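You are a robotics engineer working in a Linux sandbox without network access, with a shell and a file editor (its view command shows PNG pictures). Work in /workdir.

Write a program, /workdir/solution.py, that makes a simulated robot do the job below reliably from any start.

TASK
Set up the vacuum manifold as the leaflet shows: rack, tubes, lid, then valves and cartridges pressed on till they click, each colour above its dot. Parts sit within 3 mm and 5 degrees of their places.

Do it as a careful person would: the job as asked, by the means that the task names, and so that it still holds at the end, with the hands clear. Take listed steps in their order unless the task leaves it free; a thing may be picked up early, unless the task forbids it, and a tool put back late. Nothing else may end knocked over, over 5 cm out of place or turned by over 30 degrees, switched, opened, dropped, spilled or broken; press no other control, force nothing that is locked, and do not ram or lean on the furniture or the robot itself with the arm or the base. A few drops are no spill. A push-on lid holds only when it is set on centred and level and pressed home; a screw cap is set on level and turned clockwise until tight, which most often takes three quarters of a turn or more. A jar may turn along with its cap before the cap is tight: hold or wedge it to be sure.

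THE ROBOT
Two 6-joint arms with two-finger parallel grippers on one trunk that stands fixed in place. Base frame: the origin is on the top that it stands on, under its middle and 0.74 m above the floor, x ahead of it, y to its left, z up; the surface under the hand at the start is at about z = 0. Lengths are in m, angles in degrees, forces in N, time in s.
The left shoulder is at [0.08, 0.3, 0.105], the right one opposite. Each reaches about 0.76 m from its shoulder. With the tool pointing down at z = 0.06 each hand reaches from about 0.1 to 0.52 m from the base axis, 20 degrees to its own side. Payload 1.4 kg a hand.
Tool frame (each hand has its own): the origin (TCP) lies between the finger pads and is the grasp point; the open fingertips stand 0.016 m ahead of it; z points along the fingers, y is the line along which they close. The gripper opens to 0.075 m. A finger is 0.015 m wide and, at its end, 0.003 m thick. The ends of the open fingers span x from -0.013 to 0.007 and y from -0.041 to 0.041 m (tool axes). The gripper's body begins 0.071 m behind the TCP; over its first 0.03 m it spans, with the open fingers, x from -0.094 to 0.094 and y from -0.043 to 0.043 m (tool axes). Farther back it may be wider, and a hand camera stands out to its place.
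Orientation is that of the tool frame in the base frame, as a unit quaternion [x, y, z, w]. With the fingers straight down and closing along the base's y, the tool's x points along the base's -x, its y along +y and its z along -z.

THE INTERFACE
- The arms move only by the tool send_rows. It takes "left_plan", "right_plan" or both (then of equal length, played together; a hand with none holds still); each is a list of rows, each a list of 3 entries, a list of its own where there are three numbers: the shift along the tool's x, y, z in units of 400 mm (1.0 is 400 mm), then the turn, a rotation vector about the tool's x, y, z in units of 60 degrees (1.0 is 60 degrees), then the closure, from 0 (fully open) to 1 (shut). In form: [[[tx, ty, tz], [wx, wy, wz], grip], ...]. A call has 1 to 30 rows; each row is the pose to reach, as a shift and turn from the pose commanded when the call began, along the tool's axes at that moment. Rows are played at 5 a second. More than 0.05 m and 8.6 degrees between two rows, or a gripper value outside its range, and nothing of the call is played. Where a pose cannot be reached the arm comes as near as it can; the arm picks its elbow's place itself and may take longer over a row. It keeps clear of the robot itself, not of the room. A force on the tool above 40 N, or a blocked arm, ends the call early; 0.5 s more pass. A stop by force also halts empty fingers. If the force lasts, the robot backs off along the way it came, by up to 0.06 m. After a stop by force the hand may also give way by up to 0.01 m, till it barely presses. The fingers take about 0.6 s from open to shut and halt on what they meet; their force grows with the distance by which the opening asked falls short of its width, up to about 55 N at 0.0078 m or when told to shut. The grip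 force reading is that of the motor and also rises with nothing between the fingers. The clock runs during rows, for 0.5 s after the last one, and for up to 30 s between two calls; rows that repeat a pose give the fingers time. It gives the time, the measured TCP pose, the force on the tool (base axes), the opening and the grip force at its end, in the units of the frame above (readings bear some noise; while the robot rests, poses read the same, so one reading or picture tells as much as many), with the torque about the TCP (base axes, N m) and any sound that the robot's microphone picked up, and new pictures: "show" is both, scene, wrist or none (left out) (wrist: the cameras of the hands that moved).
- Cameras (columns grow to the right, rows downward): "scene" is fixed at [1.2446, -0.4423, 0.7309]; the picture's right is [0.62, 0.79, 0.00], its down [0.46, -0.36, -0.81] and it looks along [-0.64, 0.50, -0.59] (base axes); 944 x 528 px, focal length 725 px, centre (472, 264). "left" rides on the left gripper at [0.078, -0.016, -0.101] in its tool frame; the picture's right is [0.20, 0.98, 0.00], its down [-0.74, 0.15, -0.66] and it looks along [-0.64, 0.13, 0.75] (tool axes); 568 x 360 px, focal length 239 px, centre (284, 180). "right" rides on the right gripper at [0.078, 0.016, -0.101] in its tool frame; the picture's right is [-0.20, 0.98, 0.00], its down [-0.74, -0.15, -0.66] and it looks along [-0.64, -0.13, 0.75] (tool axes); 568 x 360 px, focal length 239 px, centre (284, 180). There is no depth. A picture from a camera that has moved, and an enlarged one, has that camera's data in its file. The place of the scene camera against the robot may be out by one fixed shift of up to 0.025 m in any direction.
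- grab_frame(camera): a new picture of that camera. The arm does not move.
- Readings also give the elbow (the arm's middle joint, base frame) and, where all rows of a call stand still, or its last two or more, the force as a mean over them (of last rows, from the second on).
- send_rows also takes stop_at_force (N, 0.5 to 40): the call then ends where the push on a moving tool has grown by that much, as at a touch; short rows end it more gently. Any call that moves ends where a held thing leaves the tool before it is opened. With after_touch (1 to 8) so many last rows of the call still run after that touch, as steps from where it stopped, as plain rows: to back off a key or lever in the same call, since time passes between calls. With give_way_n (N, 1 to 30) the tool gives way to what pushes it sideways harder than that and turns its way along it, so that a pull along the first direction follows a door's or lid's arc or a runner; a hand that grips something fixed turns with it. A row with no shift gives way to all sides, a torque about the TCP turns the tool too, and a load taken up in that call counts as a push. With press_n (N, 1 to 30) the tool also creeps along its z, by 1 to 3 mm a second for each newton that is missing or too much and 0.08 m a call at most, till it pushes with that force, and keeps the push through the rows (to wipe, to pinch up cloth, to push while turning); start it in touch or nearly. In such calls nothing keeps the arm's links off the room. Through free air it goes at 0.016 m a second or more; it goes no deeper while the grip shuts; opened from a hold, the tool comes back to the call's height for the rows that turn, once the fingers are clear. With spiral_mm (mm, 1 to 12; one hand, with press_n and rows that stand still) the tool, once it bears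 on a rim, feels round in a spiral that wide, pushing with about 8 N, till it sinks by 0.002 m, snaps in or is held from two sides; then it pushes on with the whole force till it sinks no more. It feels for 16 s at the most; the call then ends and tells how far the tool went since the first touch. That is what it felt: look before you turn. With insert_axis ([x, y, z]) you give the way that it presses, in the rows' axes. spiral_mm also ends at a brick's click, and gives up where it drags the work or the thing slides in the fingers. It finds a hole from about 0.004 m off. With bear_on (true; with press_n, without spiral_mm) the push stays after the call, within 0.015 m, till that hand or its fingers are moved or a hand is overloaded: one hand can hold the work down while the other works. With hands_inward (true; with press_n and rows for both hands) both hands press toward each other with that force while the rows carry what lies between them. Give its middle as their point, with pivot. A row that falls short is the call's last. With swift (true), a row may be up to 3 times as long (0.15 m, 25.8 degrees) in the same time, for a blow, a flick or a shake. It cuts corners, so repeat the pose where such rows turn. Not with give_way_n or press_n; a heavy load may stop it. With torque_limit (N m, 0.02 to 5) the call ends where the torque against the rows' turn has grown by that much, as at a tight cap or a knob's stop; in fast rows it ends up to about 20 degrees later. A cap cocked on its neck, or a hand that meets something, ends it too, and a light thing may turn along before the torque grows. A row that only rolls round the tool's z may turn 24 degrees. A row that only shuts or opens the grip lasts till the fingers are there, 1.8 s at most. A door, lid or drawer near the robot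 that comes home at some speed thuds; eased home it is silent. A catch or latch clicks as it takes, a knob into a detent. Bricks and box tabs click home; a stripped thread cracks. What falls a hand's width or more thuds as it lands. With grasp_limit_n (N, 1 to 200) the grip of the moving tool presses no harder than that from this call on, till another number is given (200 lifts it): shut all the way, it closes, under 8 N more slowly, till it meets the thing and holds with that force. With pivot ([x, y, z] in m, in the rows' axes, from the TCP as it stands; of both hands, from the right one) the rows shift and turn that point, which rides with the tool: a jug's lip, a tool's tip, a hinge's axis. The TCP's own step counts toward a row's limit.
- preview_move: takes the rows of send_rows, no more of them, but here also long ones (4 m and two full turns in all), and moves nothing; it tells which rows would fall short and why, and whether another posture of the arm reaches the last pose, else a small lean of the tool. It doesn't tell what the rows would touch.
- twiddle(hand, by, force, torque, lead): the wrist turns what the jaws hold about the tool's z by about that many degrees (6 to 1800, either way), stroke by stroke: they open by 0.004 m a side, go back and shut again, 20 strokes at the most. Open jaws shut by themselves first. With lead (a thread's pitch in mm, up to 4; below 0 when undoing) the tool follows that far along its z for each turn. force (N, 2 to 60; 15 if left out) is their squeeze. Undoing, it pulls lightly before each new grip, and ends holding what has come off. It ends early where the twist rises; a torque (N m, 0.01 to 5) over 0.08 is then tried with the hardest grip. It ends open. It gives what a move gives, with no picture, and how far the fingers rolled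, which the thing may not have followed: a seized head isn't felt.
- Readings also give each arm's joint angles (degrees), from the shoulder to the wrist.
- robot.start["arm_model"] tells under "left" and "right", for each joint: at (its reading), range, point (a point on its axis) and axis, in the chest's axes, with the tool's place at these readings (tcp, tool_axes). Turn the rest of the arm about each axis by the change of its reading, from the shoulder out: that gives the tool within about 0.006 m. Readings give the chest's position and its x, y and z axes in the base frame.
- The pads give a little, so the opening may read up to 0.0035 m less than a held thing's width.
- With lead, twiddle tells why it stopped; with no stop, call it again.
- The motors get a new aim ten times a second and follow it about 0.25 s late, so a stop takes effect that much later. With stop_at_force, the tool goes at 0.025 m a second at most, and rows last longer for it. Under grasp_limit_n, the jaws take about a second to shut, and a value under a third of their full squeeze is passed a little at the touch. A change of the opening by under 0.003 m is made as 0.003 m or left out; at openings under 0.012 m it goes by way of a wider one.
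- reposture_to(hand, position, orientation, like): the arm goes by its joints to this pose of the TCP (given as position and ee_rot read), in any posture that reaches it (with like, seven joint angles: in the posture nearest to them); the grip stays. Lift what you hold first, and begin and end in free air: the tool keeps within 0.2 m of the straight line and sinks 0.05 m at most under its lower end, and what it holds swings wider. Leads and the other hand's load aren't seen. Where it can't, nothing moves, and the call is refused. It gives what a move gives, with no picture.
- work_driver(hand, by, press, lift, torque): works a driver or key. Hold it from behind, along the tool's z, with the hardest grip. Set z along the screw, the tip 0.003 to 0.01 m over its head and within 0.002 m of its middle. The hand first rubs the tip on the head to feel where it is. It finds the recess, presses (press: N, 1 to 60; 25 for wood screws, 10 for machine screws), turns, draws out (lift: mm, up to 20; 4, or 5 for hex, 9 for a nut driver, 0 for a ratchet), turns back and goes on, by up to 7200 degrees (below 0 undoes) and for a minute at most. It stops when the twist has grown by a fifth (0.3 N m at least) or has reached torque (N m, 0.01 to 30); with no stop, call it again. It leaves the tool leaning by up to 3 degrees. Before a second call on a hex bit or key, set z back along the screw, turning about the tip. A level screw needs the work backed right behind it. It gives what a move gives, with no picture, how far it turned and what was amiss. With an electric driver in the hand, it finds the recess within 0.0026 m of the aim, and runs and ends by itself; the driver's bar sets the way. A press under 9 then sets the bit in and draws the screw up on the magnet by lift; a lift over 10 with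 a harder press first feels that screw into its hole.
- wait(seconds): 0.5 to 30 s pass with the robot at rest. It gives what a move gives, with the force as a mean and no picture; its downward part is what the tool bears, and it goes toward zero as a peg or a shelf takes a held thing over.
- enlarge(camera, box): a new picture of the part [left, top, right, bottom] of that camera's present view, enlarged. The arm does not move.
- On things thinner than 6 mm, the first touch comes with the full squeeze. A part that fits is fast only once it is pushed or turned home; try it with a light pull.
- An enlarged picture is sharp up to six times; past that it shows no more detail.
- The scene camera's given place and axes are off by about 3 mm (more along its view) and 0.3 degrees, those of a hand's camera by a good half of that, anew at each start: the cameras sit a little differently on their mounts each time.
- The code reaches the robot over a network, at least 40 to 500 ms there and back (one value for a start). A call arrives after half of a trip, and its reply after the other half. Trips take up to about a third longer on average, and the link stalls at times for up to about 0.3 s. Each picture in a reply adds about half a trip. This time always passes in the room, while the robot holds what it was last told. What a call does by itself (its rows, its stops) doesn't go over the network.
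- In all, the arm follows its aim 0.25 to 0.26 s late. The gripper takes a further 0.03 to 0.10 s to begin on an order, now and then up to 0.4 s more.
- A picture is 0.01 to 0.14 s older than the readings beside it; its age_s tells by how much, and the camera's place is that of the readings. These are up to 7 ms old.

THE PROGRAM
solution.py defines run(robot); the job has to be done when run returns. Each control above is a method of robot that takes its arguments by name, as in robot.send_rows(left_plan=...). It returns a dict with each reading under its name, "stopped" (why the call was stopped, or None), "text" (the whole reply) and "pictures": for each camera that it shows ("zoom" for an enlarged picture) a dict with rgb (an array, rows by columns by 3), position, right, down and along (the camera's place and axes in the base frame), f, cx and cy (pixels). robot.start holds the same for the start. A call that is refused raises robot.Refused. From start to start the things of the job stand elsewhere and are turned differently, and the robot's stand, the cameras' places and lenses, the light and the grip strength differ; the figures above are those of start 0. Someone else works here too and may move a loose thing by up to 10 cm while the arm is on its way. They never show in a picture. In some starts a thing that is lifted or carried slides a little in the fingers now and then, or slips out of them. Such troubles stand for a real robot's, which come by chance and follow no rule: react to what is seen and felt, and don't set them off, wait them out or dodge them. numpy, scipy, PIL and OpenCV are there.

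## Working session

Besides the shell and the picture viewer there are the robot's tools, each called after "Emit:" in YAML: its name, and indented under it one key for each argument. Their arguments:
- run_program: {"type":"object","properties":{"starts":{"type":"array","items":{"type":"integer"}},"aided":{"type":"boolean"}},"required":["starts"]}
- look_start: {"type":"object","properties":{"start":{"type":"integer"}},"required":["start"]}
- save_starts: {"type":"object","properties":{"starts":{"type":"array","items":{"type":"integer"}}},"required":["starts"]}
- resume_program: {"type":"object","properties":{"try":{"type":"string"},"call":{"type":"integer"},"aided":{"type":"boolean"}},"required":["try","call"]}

Start 0 reads:
time_s: 0.0
left_position: [0.3973, 0.2943, 0.1142]
left_ee_rot: [-0.001, 1.0, -0.005, -0.006]
left_wrist_force: [-0.9, 0.6, 0.1]
left_wrist_torque: [0.0, -0.03, 0.01]
left_gripper_width: 0.075
left_grip_force: 0.1
left_joint angles: [0.6, 25.2, 0.0, 76.3, 79.2, 89.4, 0.7]
left_elbow: [0.192, 0.299, 0.344]
right_position: [0.3978, -0.2948, 0.122]
right_ee_rot: [0.003, 1.0, 0.004, -0.011]
right_wrist_force: [-0.2, 0.1, -0.6]
right_wrist_torque: [0.03, 0.01, -0.01]
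right_gripper_width: 0.075
right_grip_force: 0.1
right_joint angles: [0.5, 26.0, 0.0, 73.5, 81.8, 89.4, 0.8]
right_elbow: [0.1961, -0.299, 0.3419]
chest position: [-0.0001, -0.0001, 0.1049]
chest axes: [[1.0, 0.0, 0.0], [0.0, 1.0, 0.0], [0.0, 0.0, 1.0]]
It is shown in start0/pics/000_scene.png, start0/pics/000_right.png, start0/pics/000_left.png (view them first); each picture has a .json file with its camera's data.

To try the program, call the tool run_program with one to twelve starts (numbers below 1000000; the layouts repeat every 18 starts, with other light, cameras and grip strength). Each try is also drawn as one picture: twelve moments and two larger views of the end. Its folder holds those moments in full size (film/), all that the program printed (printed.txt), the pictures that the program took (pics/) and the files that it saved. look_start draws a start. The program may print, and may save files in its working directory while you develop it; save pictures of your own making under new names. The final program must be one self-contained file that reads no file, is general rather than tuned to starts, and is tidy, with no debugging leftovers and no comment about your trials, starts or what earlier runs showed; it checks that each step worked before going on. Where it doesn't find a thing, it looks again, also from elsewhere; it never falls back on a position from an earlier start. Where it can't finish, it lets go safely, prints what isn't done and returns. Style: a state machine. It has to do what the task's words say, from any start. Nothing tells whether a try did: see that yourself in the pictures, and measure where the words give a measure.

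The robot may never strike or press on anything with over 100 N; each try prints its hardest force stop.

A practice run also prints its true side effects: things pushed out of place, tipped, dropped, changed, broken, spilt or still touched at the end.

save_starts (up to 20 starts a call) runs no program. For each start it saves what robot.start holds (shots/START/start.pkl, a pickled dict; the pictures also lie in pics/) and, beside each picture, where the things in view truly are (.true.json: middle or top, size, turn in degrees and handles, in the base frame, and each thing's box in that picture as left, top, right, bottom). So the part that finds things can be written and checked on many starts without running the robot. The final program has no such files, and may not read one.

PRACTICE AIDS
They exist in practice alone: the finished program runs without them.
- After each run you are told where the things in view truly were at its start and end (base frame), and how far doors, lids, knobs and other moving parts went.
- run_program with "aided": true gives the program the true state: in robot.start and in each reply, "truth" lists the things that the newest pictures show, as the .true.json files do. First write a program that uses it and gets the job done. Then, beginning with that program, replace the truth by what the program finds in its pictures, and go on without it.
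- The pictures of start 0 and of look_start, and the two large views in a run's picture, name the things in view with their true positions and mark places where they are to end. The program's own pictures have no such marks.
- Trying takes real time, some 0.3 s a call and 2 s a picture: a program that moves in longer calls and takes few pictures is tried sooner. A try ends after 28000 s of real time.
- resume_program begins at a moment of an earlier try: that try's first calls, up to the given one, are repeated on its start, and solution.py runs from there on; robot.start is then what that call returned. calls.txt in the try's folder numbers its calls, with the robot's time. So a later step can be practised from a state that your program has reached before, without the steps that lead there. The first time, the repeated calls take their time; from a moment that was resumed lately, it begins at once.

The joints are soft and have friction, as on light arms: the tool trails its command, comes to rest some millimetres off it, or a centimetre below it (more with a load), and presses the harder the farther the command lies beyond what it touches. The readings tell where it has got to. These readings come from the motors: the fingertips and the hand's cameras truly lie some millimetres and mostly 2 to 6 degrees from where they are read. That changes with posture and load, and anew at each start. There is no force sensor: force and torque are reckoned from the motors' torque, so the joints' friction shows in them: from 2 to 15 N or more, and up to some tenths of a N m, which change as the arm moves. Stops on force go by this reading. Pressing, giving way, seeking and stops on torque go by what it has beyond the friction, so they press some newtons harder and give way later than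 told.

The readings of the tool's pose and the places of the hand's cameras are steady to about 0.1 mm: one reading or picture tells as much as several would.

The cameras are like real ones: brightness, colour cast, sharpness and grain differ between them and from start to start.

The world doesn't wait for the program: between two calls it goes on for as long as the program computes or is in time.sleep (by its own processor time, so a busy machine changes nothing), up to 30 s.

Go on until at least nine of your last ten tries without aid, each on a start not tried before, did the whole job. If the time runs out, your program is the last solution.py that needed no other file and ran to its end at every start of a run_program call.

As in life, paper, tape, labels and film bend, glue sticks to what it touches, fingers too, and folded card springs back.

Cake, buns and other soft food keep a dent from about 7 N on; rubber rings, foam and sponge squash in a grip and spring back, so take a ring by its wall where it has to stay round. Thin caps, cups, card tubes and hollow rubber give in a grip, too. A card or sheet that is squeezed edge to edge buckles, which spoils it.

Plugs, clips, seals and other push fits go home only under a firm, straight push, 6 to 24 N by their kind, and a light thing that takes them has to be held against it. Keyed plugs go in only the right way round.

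```bash
cd /workdir && ls -laR . | head -50 && cat start0/pics/*.json; nproc; free -g; python3 -c "import cv2, scipy, numpy; print(cv2.__version__, scipy.__version__, numpy.__version__)"; pip list 2>/dev/null
```

```text
.:
total 16
drwxr-xr-x  4 agent agent 4096 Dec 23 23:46 .
drwxr-xr-x 22 root  root  4096 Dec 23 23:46 ..
drwxr-xr-x  2 agent agent 4096 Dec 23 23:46 pics
drwxr-xr-x  3 agent agent 4096 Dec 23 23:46 start0

./pics:
total 8
drwxr-xr-x 2 agent agent 4096 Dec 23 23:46 .
drwxr-xr-x 4 agent agent 4096 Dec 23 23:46 ..

./start0:
total 12
drwxr-xr-x 3 agent agent 4096 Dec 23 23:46 .
drwxr-xr-x 4 agent agent 4096 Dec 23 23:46 ..
drwxr-xr-x 2 agent agent 4096 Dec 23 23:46 pics

./start0/pics:
total 1248
drwxr-xr-x 2 agent agent   4096 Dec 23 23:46 .
drwxr-xr-x 3 agent agent   4096 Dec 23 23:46 ..
-rw-r--r-- 1 agent agent    198 Jan  1  1970 000_left.json
-rw-r--r-- 1 agent agent 290728 Jan  1  1970 000_left.png
-rw-r--r-- 1 agent agent    197 Jan  1  1970 000_right.json
-rw-r--r-- 1 agent agent 231737 Jan  1  1970 000_right.png
-rw-r--r-- 1 agent agent    196 Jan  1  1970 000_scene.json
-rw-r--r-- 1 agent agent 730710 Jan  1  1970 000_scene.png
{"position": [0.3208, 0.2786, 0.2171], "right": [-0.2032, 0.9791, -0.0084], "down": [0.747, 0.1606, 0.6451], "along": [0.6329, 0.1248, -0.7641], "f": 238.6, "cx": 284.0, "cy": 180.0, "age_s": 0.021}{"position": [0.3221, -0.2796, 0.2257], "right": [0.2083, 0.978, 0.0039], "down": [0.7525, -0.1628, 0.6382], "along": [0.6248, -0.13, -0.7699], "f": 238.6, "cx": 284.0, "cy": 180.0, "age_s": 0.037}{"position": [1.2446, -0.4423, 0.7309], "right": [0.617, 0.7869, 0.0], "down": [0.4625, -0.3627, -0.809], "along": [-0.6367, 0.4992, -0.5877], "f": 725.3, "cx": 472.0, "cy": 264.0, "age_s": 0.087}2
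               total        used        free      shared  buff/cache   available
Mem:               3           0           3           0           0           3
Swap:              0           0           0
4.12.0 1.16.1 2.3.5
```

View /workdir/start0/pics/000_scene.png

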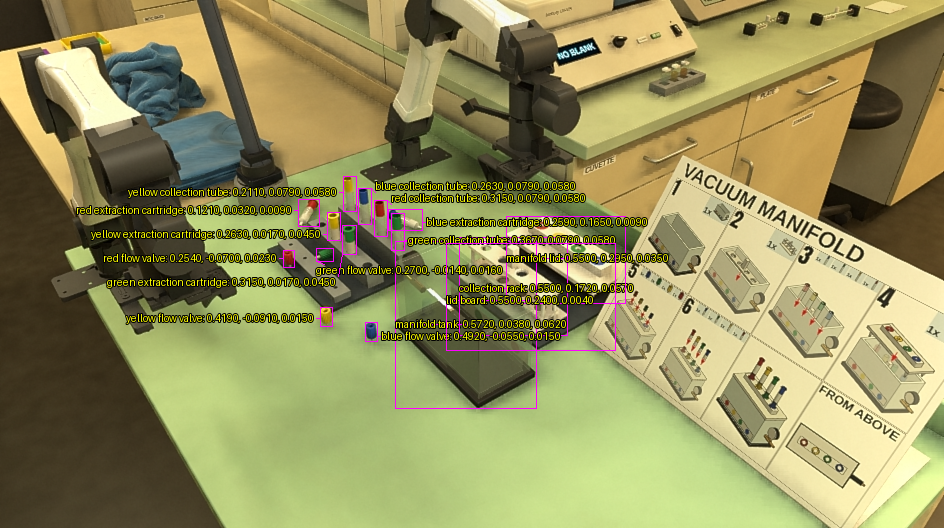

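View /workdir/start0/pics/000_right.png

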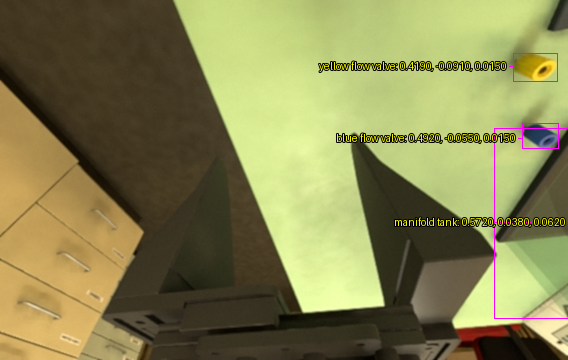

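View /workdir/start0/pics/000_left.png

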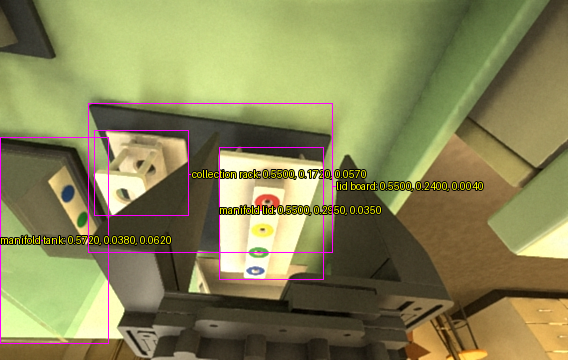

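Emit:
save_starts:
  starts: [0,1,2,3,4,5,6,7,8,9,10,11,12,13,14,15,16,17]

```text
shots/0: start.pkl, pics/000_scene.true.json, pics/000_right.true.json, pics/000_left.true.json
shots/1: start.pkl, pics/000_scene.true.json, pics/000_right.true.json, pics/000_left.true.json
shots/2: start.pkl, pics/000_scene.true.json, pics/000_right.true.json, pics/000_left.true.json
shots/3: start.pkl, pics/000_scene.true.json, pics/000_right.true.json, pics/000_left.true.json
shots/4: start.pkl, pics/000_scene.true.json, pics/000_right.true.json, pics/000_left.true.json
shots/5: start.pkl, pics/000_scene.true.json, pics/000_right.true.json, pics/000_left.true.json
shots/6: start.pkl, pics/000_scene.true.json, pics/000_right.true.json, pics/000_left.true.json
shots/7: start.pkl, pics/000_scene.true.json, pics/000_right.true.json, pics/000_left.true.json
shots/8: start.pkl, pics/000_scene.true.json, pics/000_right.true.json, pics/000_left.true.json
shots/9: start.pkl, pics/000_scene.true.json, pics/000_right.true.json, pics/000_left.true.json
shots/10: start.pkl, pics/000_scene.true.json, pics/000_right.true.json, pics/000_left.true.json
shots/11: start.pkl, pics/000_scene.true.json, pics/000_right.true.json, pics/000_left.true.json
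shots/12: start.pkl, pics/000_scene.true.json, pics/000_right.true.json, pics/000_left.true.json
shots/13: start.pkl, pics/000_scene.true.json, pics/000_right.true.json, pics/000_left.true.json
shots/14: start.pkl, pics/000_scene.true.json, pics/000_right.true.json, pics/000_left.true.json
shots/15: start.pkl, pics/000_scene.true.json, pics/000_right.true.json, pics/000_left.true.json
shots/16: start.pkl, pics/000_scene.true.json, pics/000_right.true.json, pics/000_left.true.json
shots/17: start.pkl, pics/000_scene.true.json, pics/000_right.true.json, pics/000_left.true.json
```

```bash
cd /workdir && ls -R shots/0; cat shots/0/pics/000_scene.true.json; python3 -c "
import pickle
d=pickle.load(open('shots/0/start.pkl','rb'))
for k,v in d.items():
    if k=='pictures':
        for c,p in v.items(): print(c,{a:(b if a!='rgb' else b.shape) for a,b in p.items()})
    else: print(k,':',v)
"; python3 -V; python3 -c "import matplotlib" ; python3 -c "import torch"; python3 -c "import sklearn"; python3 -c "import numba"; which gcc g++ cc
```

```text
shots/0:
pics
start.pkl

shots/0/pics:
000_left.json
000_left.png
000_left.true.json
000_right.json
000_right.png
000_right.true.json
000_scene.json
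000_scene.png
000_scene.true.json
{"time_s": 0.0, "things": [{"name": "manifold tank", "centre": [0.572, 0.038, 0.062], "size": [0.262, 0.104, 0.124], "yaw": 178.0, "tilt": 0, "foot_top_z": [0.0, 0.124], "box": [395, 241, 536, 408]}, {"name": "collection rack", "centre": [0.55, 0.172, 0.057], "size": [0.185, 0.073, 0.098], "yaw": 0.0, "tilt": 0, "foot_top_z": [0.008, 0.106], "box": [459, 237, 567, 335]}, {"name": "manifold lid", "centre": [0.55, 0.295, 0.035], "size": [0.208, 0.096, 0.053], "yaw": 0.0, "tilt": 0, "foot_top_z": [0.008, 0.061], "box": [506, 216, 625, 303]}, {"name": "red collection tube", "centre": [0.315, 0.079, 0.058], "size": [0.016, 0.016, 0.1], "yaw": 0.0, "tilt": 0, "foot_top_z": [0.008, 0.108], "box": [374, 200, 387, 236]}, {"name": "yellow collection tube", "centre": [0.211, 0.079, 0.058], "size": [0.016, 0.016, 0.1], "yaw": 0.0, "tilt": 0, "foot_top_z": [0.008, 0.108], "box": [343, 176, 356, 211]}, {"name": "green collection tube", "centre": [0.367, 0.079, 0.058], "size": [0.016, 0.016, 0.1], "yaw": 0.0, "tilt": 0, "foot_top_z": [0.008, 0.108], "box": [391, 213, 404, 250]}, {"name": "blue collection tube", "centre": [0.263, 0.079, 0.058], "size": [0.016, 0.016, 0.1], "yaw": 0.0, "tilt": 0, "foot_top_z": [0.008, 0.108], "box": [358, 188, 371, 224]}, {"name": "red flow valve", "centre": [0.254, -0.07, 0.023], "size": [0.016, 0.016, 0.029], "yaw": 129.0, "tilt": 0, "foot_top_z": [0.008, 0.037], "box": [283, 250, 294, 267]}, {"name": "red extraction cartridge", "centre": [0.121, 0.032, 0.009], "size": [0.021, 0.021, 0.074], "yaw": -137.0, "tilt": 87, "foot_top_z": [-0.003, 0.021], "box": [298, 199, 319, 226]}, {"name": "yellow flow valve", "centre": [0.419, -0.091, 0.015], "size": [0.016, 0.016, 0.029], "yaw": -178.0, "tilt": 0, "foot_top_z": [0.0, 0.029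], "box": [320, 307, 332, 326]}, {"name": "yellow extraction cartridge", "centre": [0.263, 0.017, 0.045], "size": [0.021, 0.021, 0.074], "yaw": 0.0, "tilt": 0, "foot_top_z": [0.008, 0.082], "box": [327, 212, 340, 240]}, {"name": "green flow valve", "centre": [0.27, -0.014, 0.016], "size": [0.016, 0.016, 0.029], "yaw": -1.0, "tilt": 90, "foot_top_z": [0.005, 0.027], "box": [316, 248, 333, 261]}, {"name": "green extraction cartridge", "centre": [0.315, 0.017, 0.045], "size": [0.021, 0.021, 0.074], "yaw": 0.0, "tilt": 0, "foot_top_z": [0.008, 0.082], "box": [342, 225, 356, 254]}, {"name": "blue flow valve", "centre": [0.492, -0.055, 0.015], "size": [0.016, 0.016, 0.029], "yaw": 156.0, "tilt": 0, "foot_top_z": [0.0, 0.029], "box": [365, 322, 377, 341]}, {"name": "blue extraction cartridge", "centre": [0.259, 0.165, 0.009], "size": [0.021, 0.021, 0.074], "yaw": -76.0, "tilt": 87, "foot_top_z": [-0.003, 0.021], "box": [388, 209, 422, 230]}, {"name": "lid board", "centre": [0.55, 0.24, 0.004], "size": [0.23, 0.23, 0.008], "yaw": 0.0, "tilt": 0, "foot_top_z": [0.0, 0.008], "box": [446, 243, 615, 350]}]}stopped : None
text : time_s: 0.0
left_position: [0.3973, 0.2943, 0.1142]
left_ee_rot: [-0.001, 1.0, -0.005, -0.006]
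left_wrist_force: [-0.9, 0.6, 0.1]
left_wrist_torque: [0.0, -0.03, 0.01]
left_gripper_width: 0.075
left_grip_force: 0.1
left_joint angles: [0.6, 25.2, 0.0, 76.3, 79.2, 89.4, 0.7]
left_elbow: [0.192, 0.299, 0.344]
right_position: [0.3978, -0.2948, 0.122]
right_ee_rot: [0.003, 1.0, 0.004, -0.011]
right_wrist_force: [-0.2, 0.1, -0.6]
right_wrist_torque: [0.03, 0.01, -0.01]
right_gripper_width: 0.075
right_grip_force: 0.1
right_joint angles: [0.5, 26.0, 0.0, 73.5, 81.8, 89.4, 0.8]
right_elbow: [0.1961, -0.299, 0.3419]
chest position: [-0.0001, -0.0001, 0.1049]
chest axes: [[1.0, 0.0, 0.0], [0.0, 1.0, 0.0], [0.0, 0.0, 1.0]]
time_s : 0.0
left_position : [0.3973, 0.2943, 0.1142]
left_ee_rot : [-0.001, 1.0, -0.005, -0.006]
left_wrist_force : [-0.9, 0.6, 0.1]
left_wrist_torque : [0.0, -0.03, 0.01]
left_gripper_width : 0.075
left_grip_force : 0.1
left_joint angles : [0.6, 25.2, 0.0, 76.3, 79.2, 89.4, 0.7]
left_elbow : [0.192, 0.299, 0.344]
right_position : [0.3978, -0.2948, 0.122]
right_ee_rot : [0.003, 1.0, 0.004, -0.011]
right_wrist_force : [-0.2, 0.1, -0.6]
right_wrist_torque : [0.03, 0.01, -0.01]
right_gripper_width : 0.075
right_grip_force : 0.1
right_joint angles : [0.5, 26.0, 0.0, 73.5, 81.8, 89.4, 0.8]
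right_elbow : [0.1961, -0.299, 0.3419]
chest position : [-0.0001, -0.0001, 0.1049]
chest axes : [[1.0, 0.0, 0.0], [0.0, 1.0, 0.0], [0.0, 0.0, 1.0]]
scene {'position': array([ 1.2446, -0.4423,  0.7309]), 'right': array([0.617 , 0.7869, 0.    ]), 'down': array([ 0.4625, -0.3627, -0.809 ]), 'along': array([-0.6367,  0.4992, -0.5877]), 'f': 725.3, 'cx': 472.0, 'cy': 264.0, 'age_s': 0.087, 'rgb': (528, 944, 3)}
right {'position': array([ 0.3221, -0.2796,  0.2257]), 'right': array([0.2083, 0.978 , 0.0039]), 'down': array([ 0.7525, -0.1628,  0.6382]), 'along': array([ 0.6248, -0.13  , -0.7699]), 'f': 238.6, 'cx': 284.0, 'cy': 180.0, 'age_s': 0.037, 'rgb': (360, 568, 3)}
left {'position': array([0.3208, 0.2786, 0.2171]), 'right': array([-0.2032,  0.9791, -0.0084]), 'down': array([0.747 , 0.1606, 0.6451]), 'along': array([ 0.6329,  0.1248, -0.7641]), 'f': 238.6, 'cx': 284.0, 'cy': 180.0, 'age_s': 0.021, 'rgb': (360, 568, 3)}
arm_model : {'left': {'at': [0.61, 25.18, 0.0, 76.29, 79.23, 89.39, 0.69], 'range': [[-148.0, 173.0], [-88.0, 118.0], [0.0, 0.0], [2.0, 175.0], [-88.0, 88.0], [2.0, 178.0], [-118.0, 118.0]], 'point': [[0.06, 0.3, -0.0409], [0.08, 0.2998, 0.0], [0.08, 0.2998, 0.0], [0.1923, 0.2986, 0.239], [0.4443, 0.2959, 0.2491], [0.4829, 0.2955, 0.1746], [0.443, 0.2955, 0.1398]], 'axis': [[0.0, 0.0, -1.0], [0.0107, 0.9999, 0.0], [0.0, 0.0, 0.0], [0.0107, 0.9999, 0.0], [0.0107, 0.9999, 0.0], [0.9999, -0.0107, -0.0121], [0.0122, 0.0105, 0.9999]], 'slides': [False, False, False, False, False, False, False], 'tcp': [0.3974, 0.2941, 0.0093], 'tool_axes': [[-0.9999, -0.0013, 0.0122], [-0.0015, 0.9999, -0.0105], [-0.0122, -0.0105, -0.9999]]}, 'right': {'at': [0.52, 25.96, 0.0, 73.52, 81.77, 89.44, 0.78], 'range': [[-148.0, 173.0], [-88.0, 118.0], [0.0, 0.0], [2.0, 175.0], [-88.0,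 88.0], [2.0, 178.0], [-118.0, 118.0]], 'point': [[0.06, -0.3, -0.0409], [0.08, -0.2998, 0.0], [0.08, -0.2998, 0.0], [0.1956, -0.2987, 0.2374], [0.4471, -0.2964, 0.2562], [0.485, -0.2961, 0.1814], [0.4447, -0.2961, 0.147]], 'axis': [[0.0, 0.0, 1.0], [-0.0091, 1.0, 0.0], [0.0, 0.0, 0.0], [-0.0091, 1.0, 0.0], [-0.0091, 1.0, 0.0], [-0.9997, -0.0091, 0.0218], [-0.0219, 0.0096, -0.9997]], 'slides': [False, False, False, False, False, False, False], 'tcp': [0.3978, -0.2947, 0.017], 'tool_axes': [[-0.9998, 0.0046, 0.022], [0.0048, 0.9999, 0.0095], [-0.0219, 0.0096, -0.9997]]}}
Python 3.13.15Traceback (most recent call last):
  File "<string>", line 1, in <module>
    import matplotlib
ModuleNotFoundError: No module named 'matplotlib'
Traceback (most recent call last):
  File "<string>", line 1, in <module>
    import torch
ModuleNotFoundError: No module named 'torch'
Traceback (most recent call last):
  File "<string>", line 1, in <module>
    import sklearn
ModuleNotFoundError: No module named 'sklearn'
Traceback (most recent call last):
  File "<string>", line 1, in <module>
    import numba
ModuleNotFoundError: No module named 'numba'
which: no gcc in (/usr/local/sbin:/usr/local/bin:/usr/sbin:/usr/bin:/sbin:/bin)
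which: no g++ in (/usr/local/sbin:/usr/local/bin:/usr/sbin:/usr/bin:/sbin:/bin)
which: no cc in (/usr/local/sbin:/usr/local/bin:/usr/sbin:/usr/bin:/sbin:/bin)
```

View /workdir/shots/0/pics/000_scene.png

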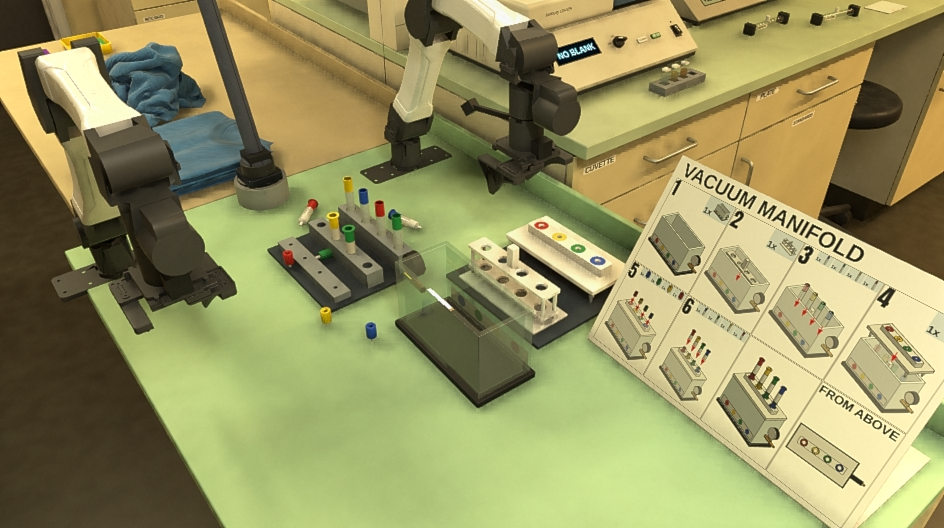

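```bash
cd /workdir && mkdir -p tmp && cat > tmp/sheet.py <<'E'
import cv2, numpy as np
for k in range(3):
    ims=[cv2.imread(f'shots/{i}/pics/000_scene.png') for i in range(6*k,6*k+6)]
    for i,im in enumerate(ims): cv2.putText(im,str(6*k+i),(10,40),0,1.2,(255,255,255),2)
    cv2.imwrite(f'tmp/sheet{k}.png',np.vstack([np.hstack(ims[j:j+2]) for j in (0,2,4)]))
E
python3 tmp/sheet.py; python3 -c "
import json
for i in range(18):
    print('---',i, json.load(open(f'shots/{i}/pics/000_scene.json'))['position'], json.load(open(f'shots/{i}/pics/000_scene.json'))['f'], json.load(open(f'shots/{i}/pics/000_left.json'))['f'])
    if i>5: continue
    for t in json.load(open(f'shots/{i}/pics/000_scene.true.json'))['things']:
        print('  ',t['name'],t['centre'],t['size'],t['yaw'],t['tilt'],t['foot_top_z'])
"
```

```text
--- 0 [1.2446, -0.4423, 0.7309] 725.3 238.6
   manifold tank [0.572, 0.038, 0.062] [0.262, 0.104, 0.124] 178.0 0 [0.0, 0.124]
   collection rack [0.55, 0.172, 0.057] [0.185, 0.073, 0.098] 0.0 0 [0.008, 0.106]
   manifold lid [0.55, 0.295, 0.035] [0.208, 0.096, 0.053] 0.0 0 [0.008, 0.061]
   red collection tube [0.315, 0.079, 0.058] [0.016, 0.016, 0.1] 0.0 0 [0.008, 0.108]
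   yellow collection tube [0.211, 0.079, 0.058] [0.016, 0.016, 0.1] 0.0 0 [0.008, 0.108]
   green collection tube [0.367, 0.079, 0.058] [0.016, 0.016, 0.1] 0.0 0 [0.008, 0.108]
   blue collection tube [0.263, 0.079, 0.058] [0.016, 0.016, 0.1] 0.0 0 [0.008, 0.108]
   red flow valve [0.254, -0.07, 0.023] [0.016, 0.016, 0.029] 129.0 0 [0.008, 0.037]
   red extraction cartridge [0.121, 0.032, 0.009] [0.021, 0.021, 0.074] -137.0 87 [-0.003, 0.021]
   yellow flow valve [0.419, -0.091, 0.015] [0.016, 0.016, 0.029] -178.0 0 [0.0, 0.029]
   yellow extraction cartridge [0.263, 0.017, 0.045] [0.021, 0.021, 0.074] 0.0 0 [0.008, 0.082]
   green flow valve [0.27, -0.014, 0.016] [0.016, 0.016, 0.029] -1.0 90 [0.005, 0.027]
   green extraction cartridge [0.315, 0.017, 0.045] [0.021, 0.021, 0.074] 0.0 0 [0.008, 0.082]
   blue flow valve [0.492, -0.055, 0.015] [0.016, 0.016, 0.029] 156.0 0 [0.0, 0.029]
   blue extraction cartridge [0.259, 0.165, 0.009] [0.021, 0.021, 0.074] -76.0 87 [-0.003, 0.021]
   lid board [0.55, 0.24, 0.004] [0.23, 0.23, 0.008] 0.0 0 [0.0, 0.008]
--- 1 [1.0877, -0.5041, 0.7567] 723.4 238.6
   manifold tank [0.59, 0.001, 0.062] [0.262, 0.104, 0.124] -6.0 0 [0.0, 0.124]
   collection rack [0.515, 0.132, 0.057] [0.185, 0.073, 0.098] 178.0 0 [0.008, 0.106]
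   manifold lid [0.548, 0.361, 0.031] [0.208, 0.096, 0.053] -1.0 7 [-0.002, 0.063]
   red collection tube [0.316, 0.082, 0.058] [0.016, 0.016, 0.1] 0.0 0 [0.008, 0.108]
   yellow collection tube [0.212, 0.082, 0.058] [0.016, 0.016, 0.1] 0.0 0 [0.008, 0.108]
   green collection tube [0.368, 0.082, 0.058] [0.016, 0.016, 0.1] 0.0 0 [0.008, 0.108]
   blue collection tube [0.264, 0.082, 0.058] [0.016, 0.016, 0.1] 0.0 0 [0.008, 0.108]
   red flow valve [0.264, -0.042, 0.027] [0.016, 0.016, 0.029] 0.0 0 [0.012, 0.041]
   red extraction cartridge [0.347, -0.117, 0.009] [0.021, 0.021, 0.074] -55.0 88 [-0.005, 0.023]
   yellow flow valve [0.396, -0.119, 0.008] [0.016, 0.016, 0.029] 136.0 90 [-0.002, 0.019]
   yellow extraction cartridge [0.264, 0.02, 0.045] [0.021, 0.021, 0.074] 0.0 0 [0.008, 0.082]
   green flow valve [0.243, -0.098, 0.015] [0.016, 0.016, 0.029] -78.0 0 [0.0, 0.029]
   green extraction cartridge [0.316, 0.02, 0.045] [0.021, 0.021, 0.074] 0.0 0 [0.008, 0.082]
   blue flow valve [0.151, 0.143, 0.015] [0.016, 0.016, 0.029] -114.0 0 [0.0, 0.029]
   blue extraction cartridge [0.257, 0.223, 0.009] [0.021, 0.021, 0.074] -68.0 87 [-0.003, 0.021]
   lid board [0.55, 0.24, 0.004] [0.23, 0.23, 0.008] 0.0 0 [0.0, 0.008]
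--- 2 [1.1178, -0.4696, 0.7905] 691.0 238.6
   manifold tank [0.662, -0.051, 0.062] [0.262, 0.104, 0.124] 3.0 0 [0.0, 0.124]
   collection rack [0.6, 0.143, 0.057] [0.185, 0.073, 0.098] 109.0 0 [0.008, 0.106]
   manifold lid [0.525, 0.338, 0.031] [0.208, 0.096, 0.053] 172.0 7 [-0.002, 0.063]
   red collection tube [0.316, 0.082, 0.058] [0.016, 0.016, 0.1] 0.0 0 [0.008, 0.108]
   yellow collection tube [0.212, 0.082, 0.058] [0.016, 0.016, 0.1] 0.0 0 [0.008, 0.108]
   green collection tube [0.368, 0.082, 0.058] [0.016, 0.016, 0.1] 0.0 0 [0.008, 0.108]
   blue collection tube [0.264, 0.082, 0.058] [0.016, 0.016, 0.1] 0.0 0 [0.008, 0.108]
   red flow valve [0.28, -0.01, 0.016] [0.016, 0.016, 0.029] 4.0 90 [0.006, 0.025]
   red extraction cartridge [0.123, 0.056, 0.009] [0.021, 0.021, 0.074] 36.0 87 [-0.003, 0.021]
   yellow flow valve [0.346, -0.101, 0.008] [0.016, 0.016, 0.029] 4.0 90 [-0.003, 0.019]
   yellow extraction cartridge [0.264, 0.02, 0.045] [0.021, 0.021, 0.074] 0.0 0 [0.008, 0.082]
   green flow valve [0.237, -0.089, 0.015] [0.016, 0.016, 0.029] 2.0 0 [0.0, 0.029]
   green extraction cartridge [0.316, 0.02, 0.045] [0.021, 0.021, 0.074] 0.0 0 [0.008, 0.082]
   blue flow valve [0.334, 0.262, 0.015] [0.016, 0.016, 0.029] 144.0 0 [0.0, 0.029]
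   blue extraction cartridge [0.152, 0.102, 0.009] [0.021, 0.021, 0.074] 6.0 87 [-0.003, 0.021]
   lid board [0.554, 0.222, 0.004] [0.23, 0.23, 0.008] -3.0 0 [0.0, 0.008]
--- 3 [1.4406, -0.3587, 1.0874] 725.3 238.6
   manifold tank [0.637, 0.049, 0.062] [0.262, 0.104, 0.124] -2.0 0 [0.0, 0.124]
   collection rack [0.55, 0.172, 0.057] [0.185, 0.073, 0.098] 0.0 0 [0.008, 0.106]
   manifold lid [0.44, 0.329, 0.031] [0.208, 0.096, 0.053] 153.0 3 [-0.001, 0.062]
   red collection tube [0.316, 0.082, 0.058] [0.016, 0.016, 0.1] 0.0 0 [0.008, 0.108]
   yellow collection tube [0.212, 0.082, 0.058] [0.016, 0.016, 0.1] 0.0 0 [0.008, 0.108]
   green collection tube [0.368, 0.082, 0.058] [0.016, 0.016, 0.1] 0.0 0 [0.008, 0.108]
   blue collection tube [0.264, 0.082, 0.058] [0.016, 0.016, 0.1] 0.0 0 [0.008, 0.108]
   red flow valve [0.295, -0.088, 0.015] [0.016, 0.016, 0.029] 177.0 0 [0.0, 0.029]
   red extraction cartridge [0.131, 0.139, 0.009] [0.021, 0.021, 0.074] -21.0 87 [-0.003, 0.021]
   yellow flow valve [0.346, -0.01, 0.016] [0.016, 0.016, 0.029] 174.0 90 [0.005, 0.027]
   yellow extraction cartridge [0.264, 0.02, 0.045] [0.021, 0.021, 0.074] 0.0 0 [0.008, 0.082]
   green flow valve [0.212, -0.042, 0.027] [0.016, 0.016, 0.029] 0.0 0 [0.012, 0.041]
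   green extraction cartridge [0.316, 0.02, 0.045] [0.021, 0.021, 0.074] 0.0 0 [0.008, 0.082]
   blue flow valve [0.153, 0.081, 0.008] [0.016, 0.016, 0.029] -89.0 90 [-0.003, 0.019]
   blue extraction cartridge [0.231, -0.124, 0.009] [0.021, 0.021, 0.074] -2.0 87 [-0.003, 0.021]
   lid board [0.55, 0.24, 0.004] [0.23, 0.23, 0.008] 0.0 0 [0.0, 0.008]
--- 4 [1.1625, -0.4863, 0.8535] 725.3 238.6
   manifold tank [0.605, 0.026, 0.062] [0.262, 0.104, 0.124] 11.0 0 [0.0, 0.124]
   collection rack [0.55, 0.172, 0.057] [0.185, 0.073, 0.098] 0.0 0 [0.008, 0.106]
   manifold lid [0.22, 0.289, 0.027] [0.208, 0.096, 0.053] -67.0 0 [0.0, 0.053]
   red collection tube [0.316, 0.082, 0.058] [0.016, 0.016, 0.1] 0.0 0 [0.008, 0.108]
   yellow collection tube [0.212, 0.082, 0.058] [0.016, 0.016, 0.1] 0.0 0 [0.008, 0.108]
   green collection tube [0.368, 0.082, 0.058] [0.016, 0.016, 0.1] 0.0 0 [0.008, 0.108]
   blue collection tube [0.264, 0.082, 0.058] [0.016, 0.016, 0.1] 0.0 0 [0.008, 0.108]
   red flow valve [0.27, -0.067, 0.023] [0.016, 0.016, 0.029] 104.0 0 [0.008, 0.037]
   red extraction cartridge [0.455, 0.085, 0.009] [0.021, 0.021, 0.074] -13.0 87 [-0.003, 0.021]
   yellow flow valve [0.351, -0.009, 0.023] [0.016, 0.016, 0.029] -126.0 0 [0.008, 0.037]
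   yellow extraction cartridge [0.235, -0.011, 0.021] [0.021, 0.021, 0.074] 91.0 77 [-0.001, 0.044]
   green flow valve [0.306, -0.085, 0.015] [0.016, 0.016, 0.029] -51.0 0 [0.0, 0.029]
   green extraction cartridge [0.249, 0.051, 0.017] [0.021, 0.021, 0.074] 86.0 88 [0.003, 0.031]
   blue flow valve [0.159, 0.043, 0.015] [0.016, 0.016, 0.029] 37.0 0 [0.0, 0.029]
   blue extraction cartridge [0.375, -0.128, 0.009] [0.021, 0.021, 0.074] -33.0 87 [-0.003, 0.021]
   lid board [0.55, 0.24, 0.004] [0.23, 0.23, 0.008] 0.0 0 [0.0, 0.008]
--- 5 [-0.0357, -0.4911, 1.1872] 725.3 238.6
   manifold tank [0.62, -0.028, 0.062] [0.262, 0.104, 0.124] 35.0 0 [0.0, 0.124]
   collection rack [0.55, 0.172, 0.057] [0.185, 0.073, 0.098] 0.0 0 [0.008, 0.106]
   manifold lid [0.535, 0.338, 0.035] [0.208, 0.096, 0.053] 16.0 0 [0.008, 0.061]
   red collection tube [0.305, 0.093, 0.058] [0.016, 0.016, 0.1] 0.0 0 [0.008, 0.108]
   yellow collection tube [0.201, 0.093, 0.058] [0.016, 0.016, 0.1] 0.0 0 [0.008, 0.108]
   green collection tube [0.357, 0.093, 0.058] [0.016, 0.016, 0.1] 0.0 0 [0.008, 0.108]
   blue collection tube [0.253, 0.093, 0.058] [0.016, 0.016, 0.1] 0.0 0 [0.008, 0.108]
   red flow valve [0.264, -0.111, 0.008] [0.016, 0.016, 0.029] -21.0 90 [-0.002, 0.017]
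   red extraction cartridge [0.141, -0.037, 0.009] [0.021, 0.021, 0.074] -140.0 87 [-0.003, 0.021]
   yellow flow valve [0.421, -0.054, 0.015] [0.016, 0.016, 0.029] 67.0 0 [0.0, 0.029]
   yellow extraction cartridge [0.253, 0.031, 0.045] [0.021, 0.021, 0.074] 0.0 0 [0.008, 0.082]
   green flow valve [0.207, -0.113, 0.015] [0.016, 0.016, 0.029] 161.0 0 [0.0, 0.029]
   green extraction cartridge [0.305, 0.031, 0.045] [0.021, 0.021, 0.074] 0.0 0 [0.008, 0.082]
   blue flow valve [0.163, 0.121, 0.015] [0.016, 0.016, 0.029] 25.0 0 [0.0, 0.029]
   blue extraction cartridge [0.405, 0.176, 0.009] [0.021, 0.021, 0.074] 150.0 88 [-0.005, 0.023]
   lid board [0.55, 0.24, 0.004] [0.23, 0.23, 0.008] 0.0 0 [0.0, 0.008]
--- 6 [1.3323, -0.2256, 0.7611] 587.3 238.6
--- 7 [0.9603, -0.3833, 0.9317] 673.5 238.6
--- 8 [1.2494, -0.5822, 1.1306] 725.3 238.6
--- 9 [1.0248, -0.3459, 0.9501] 725.3 238.6
--- 10 [1.3448, -0.6476, 1.1303] 725.3 238.6
--- 11 [1.049, -0.4146, 0.8902] 725.3 238.6
--- 12 [1.2588, -0.2851, 0.7565] 589.1 238.6
--- 13 [-0.0091, -0.4056, 0.7966] 530.2 238.6
--- 14 [1.168, -0.4261, 0.7719] 667.6 238.6
--- 15 [1.1932, -0.294, 0.8506] 582.5 238.6
--- 16 [1.2678, -0.2374, 0.7907] 536.8 238.6
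--- 17 [-0.1173, -0.2639, 0.7503] 517.8 238.6
```

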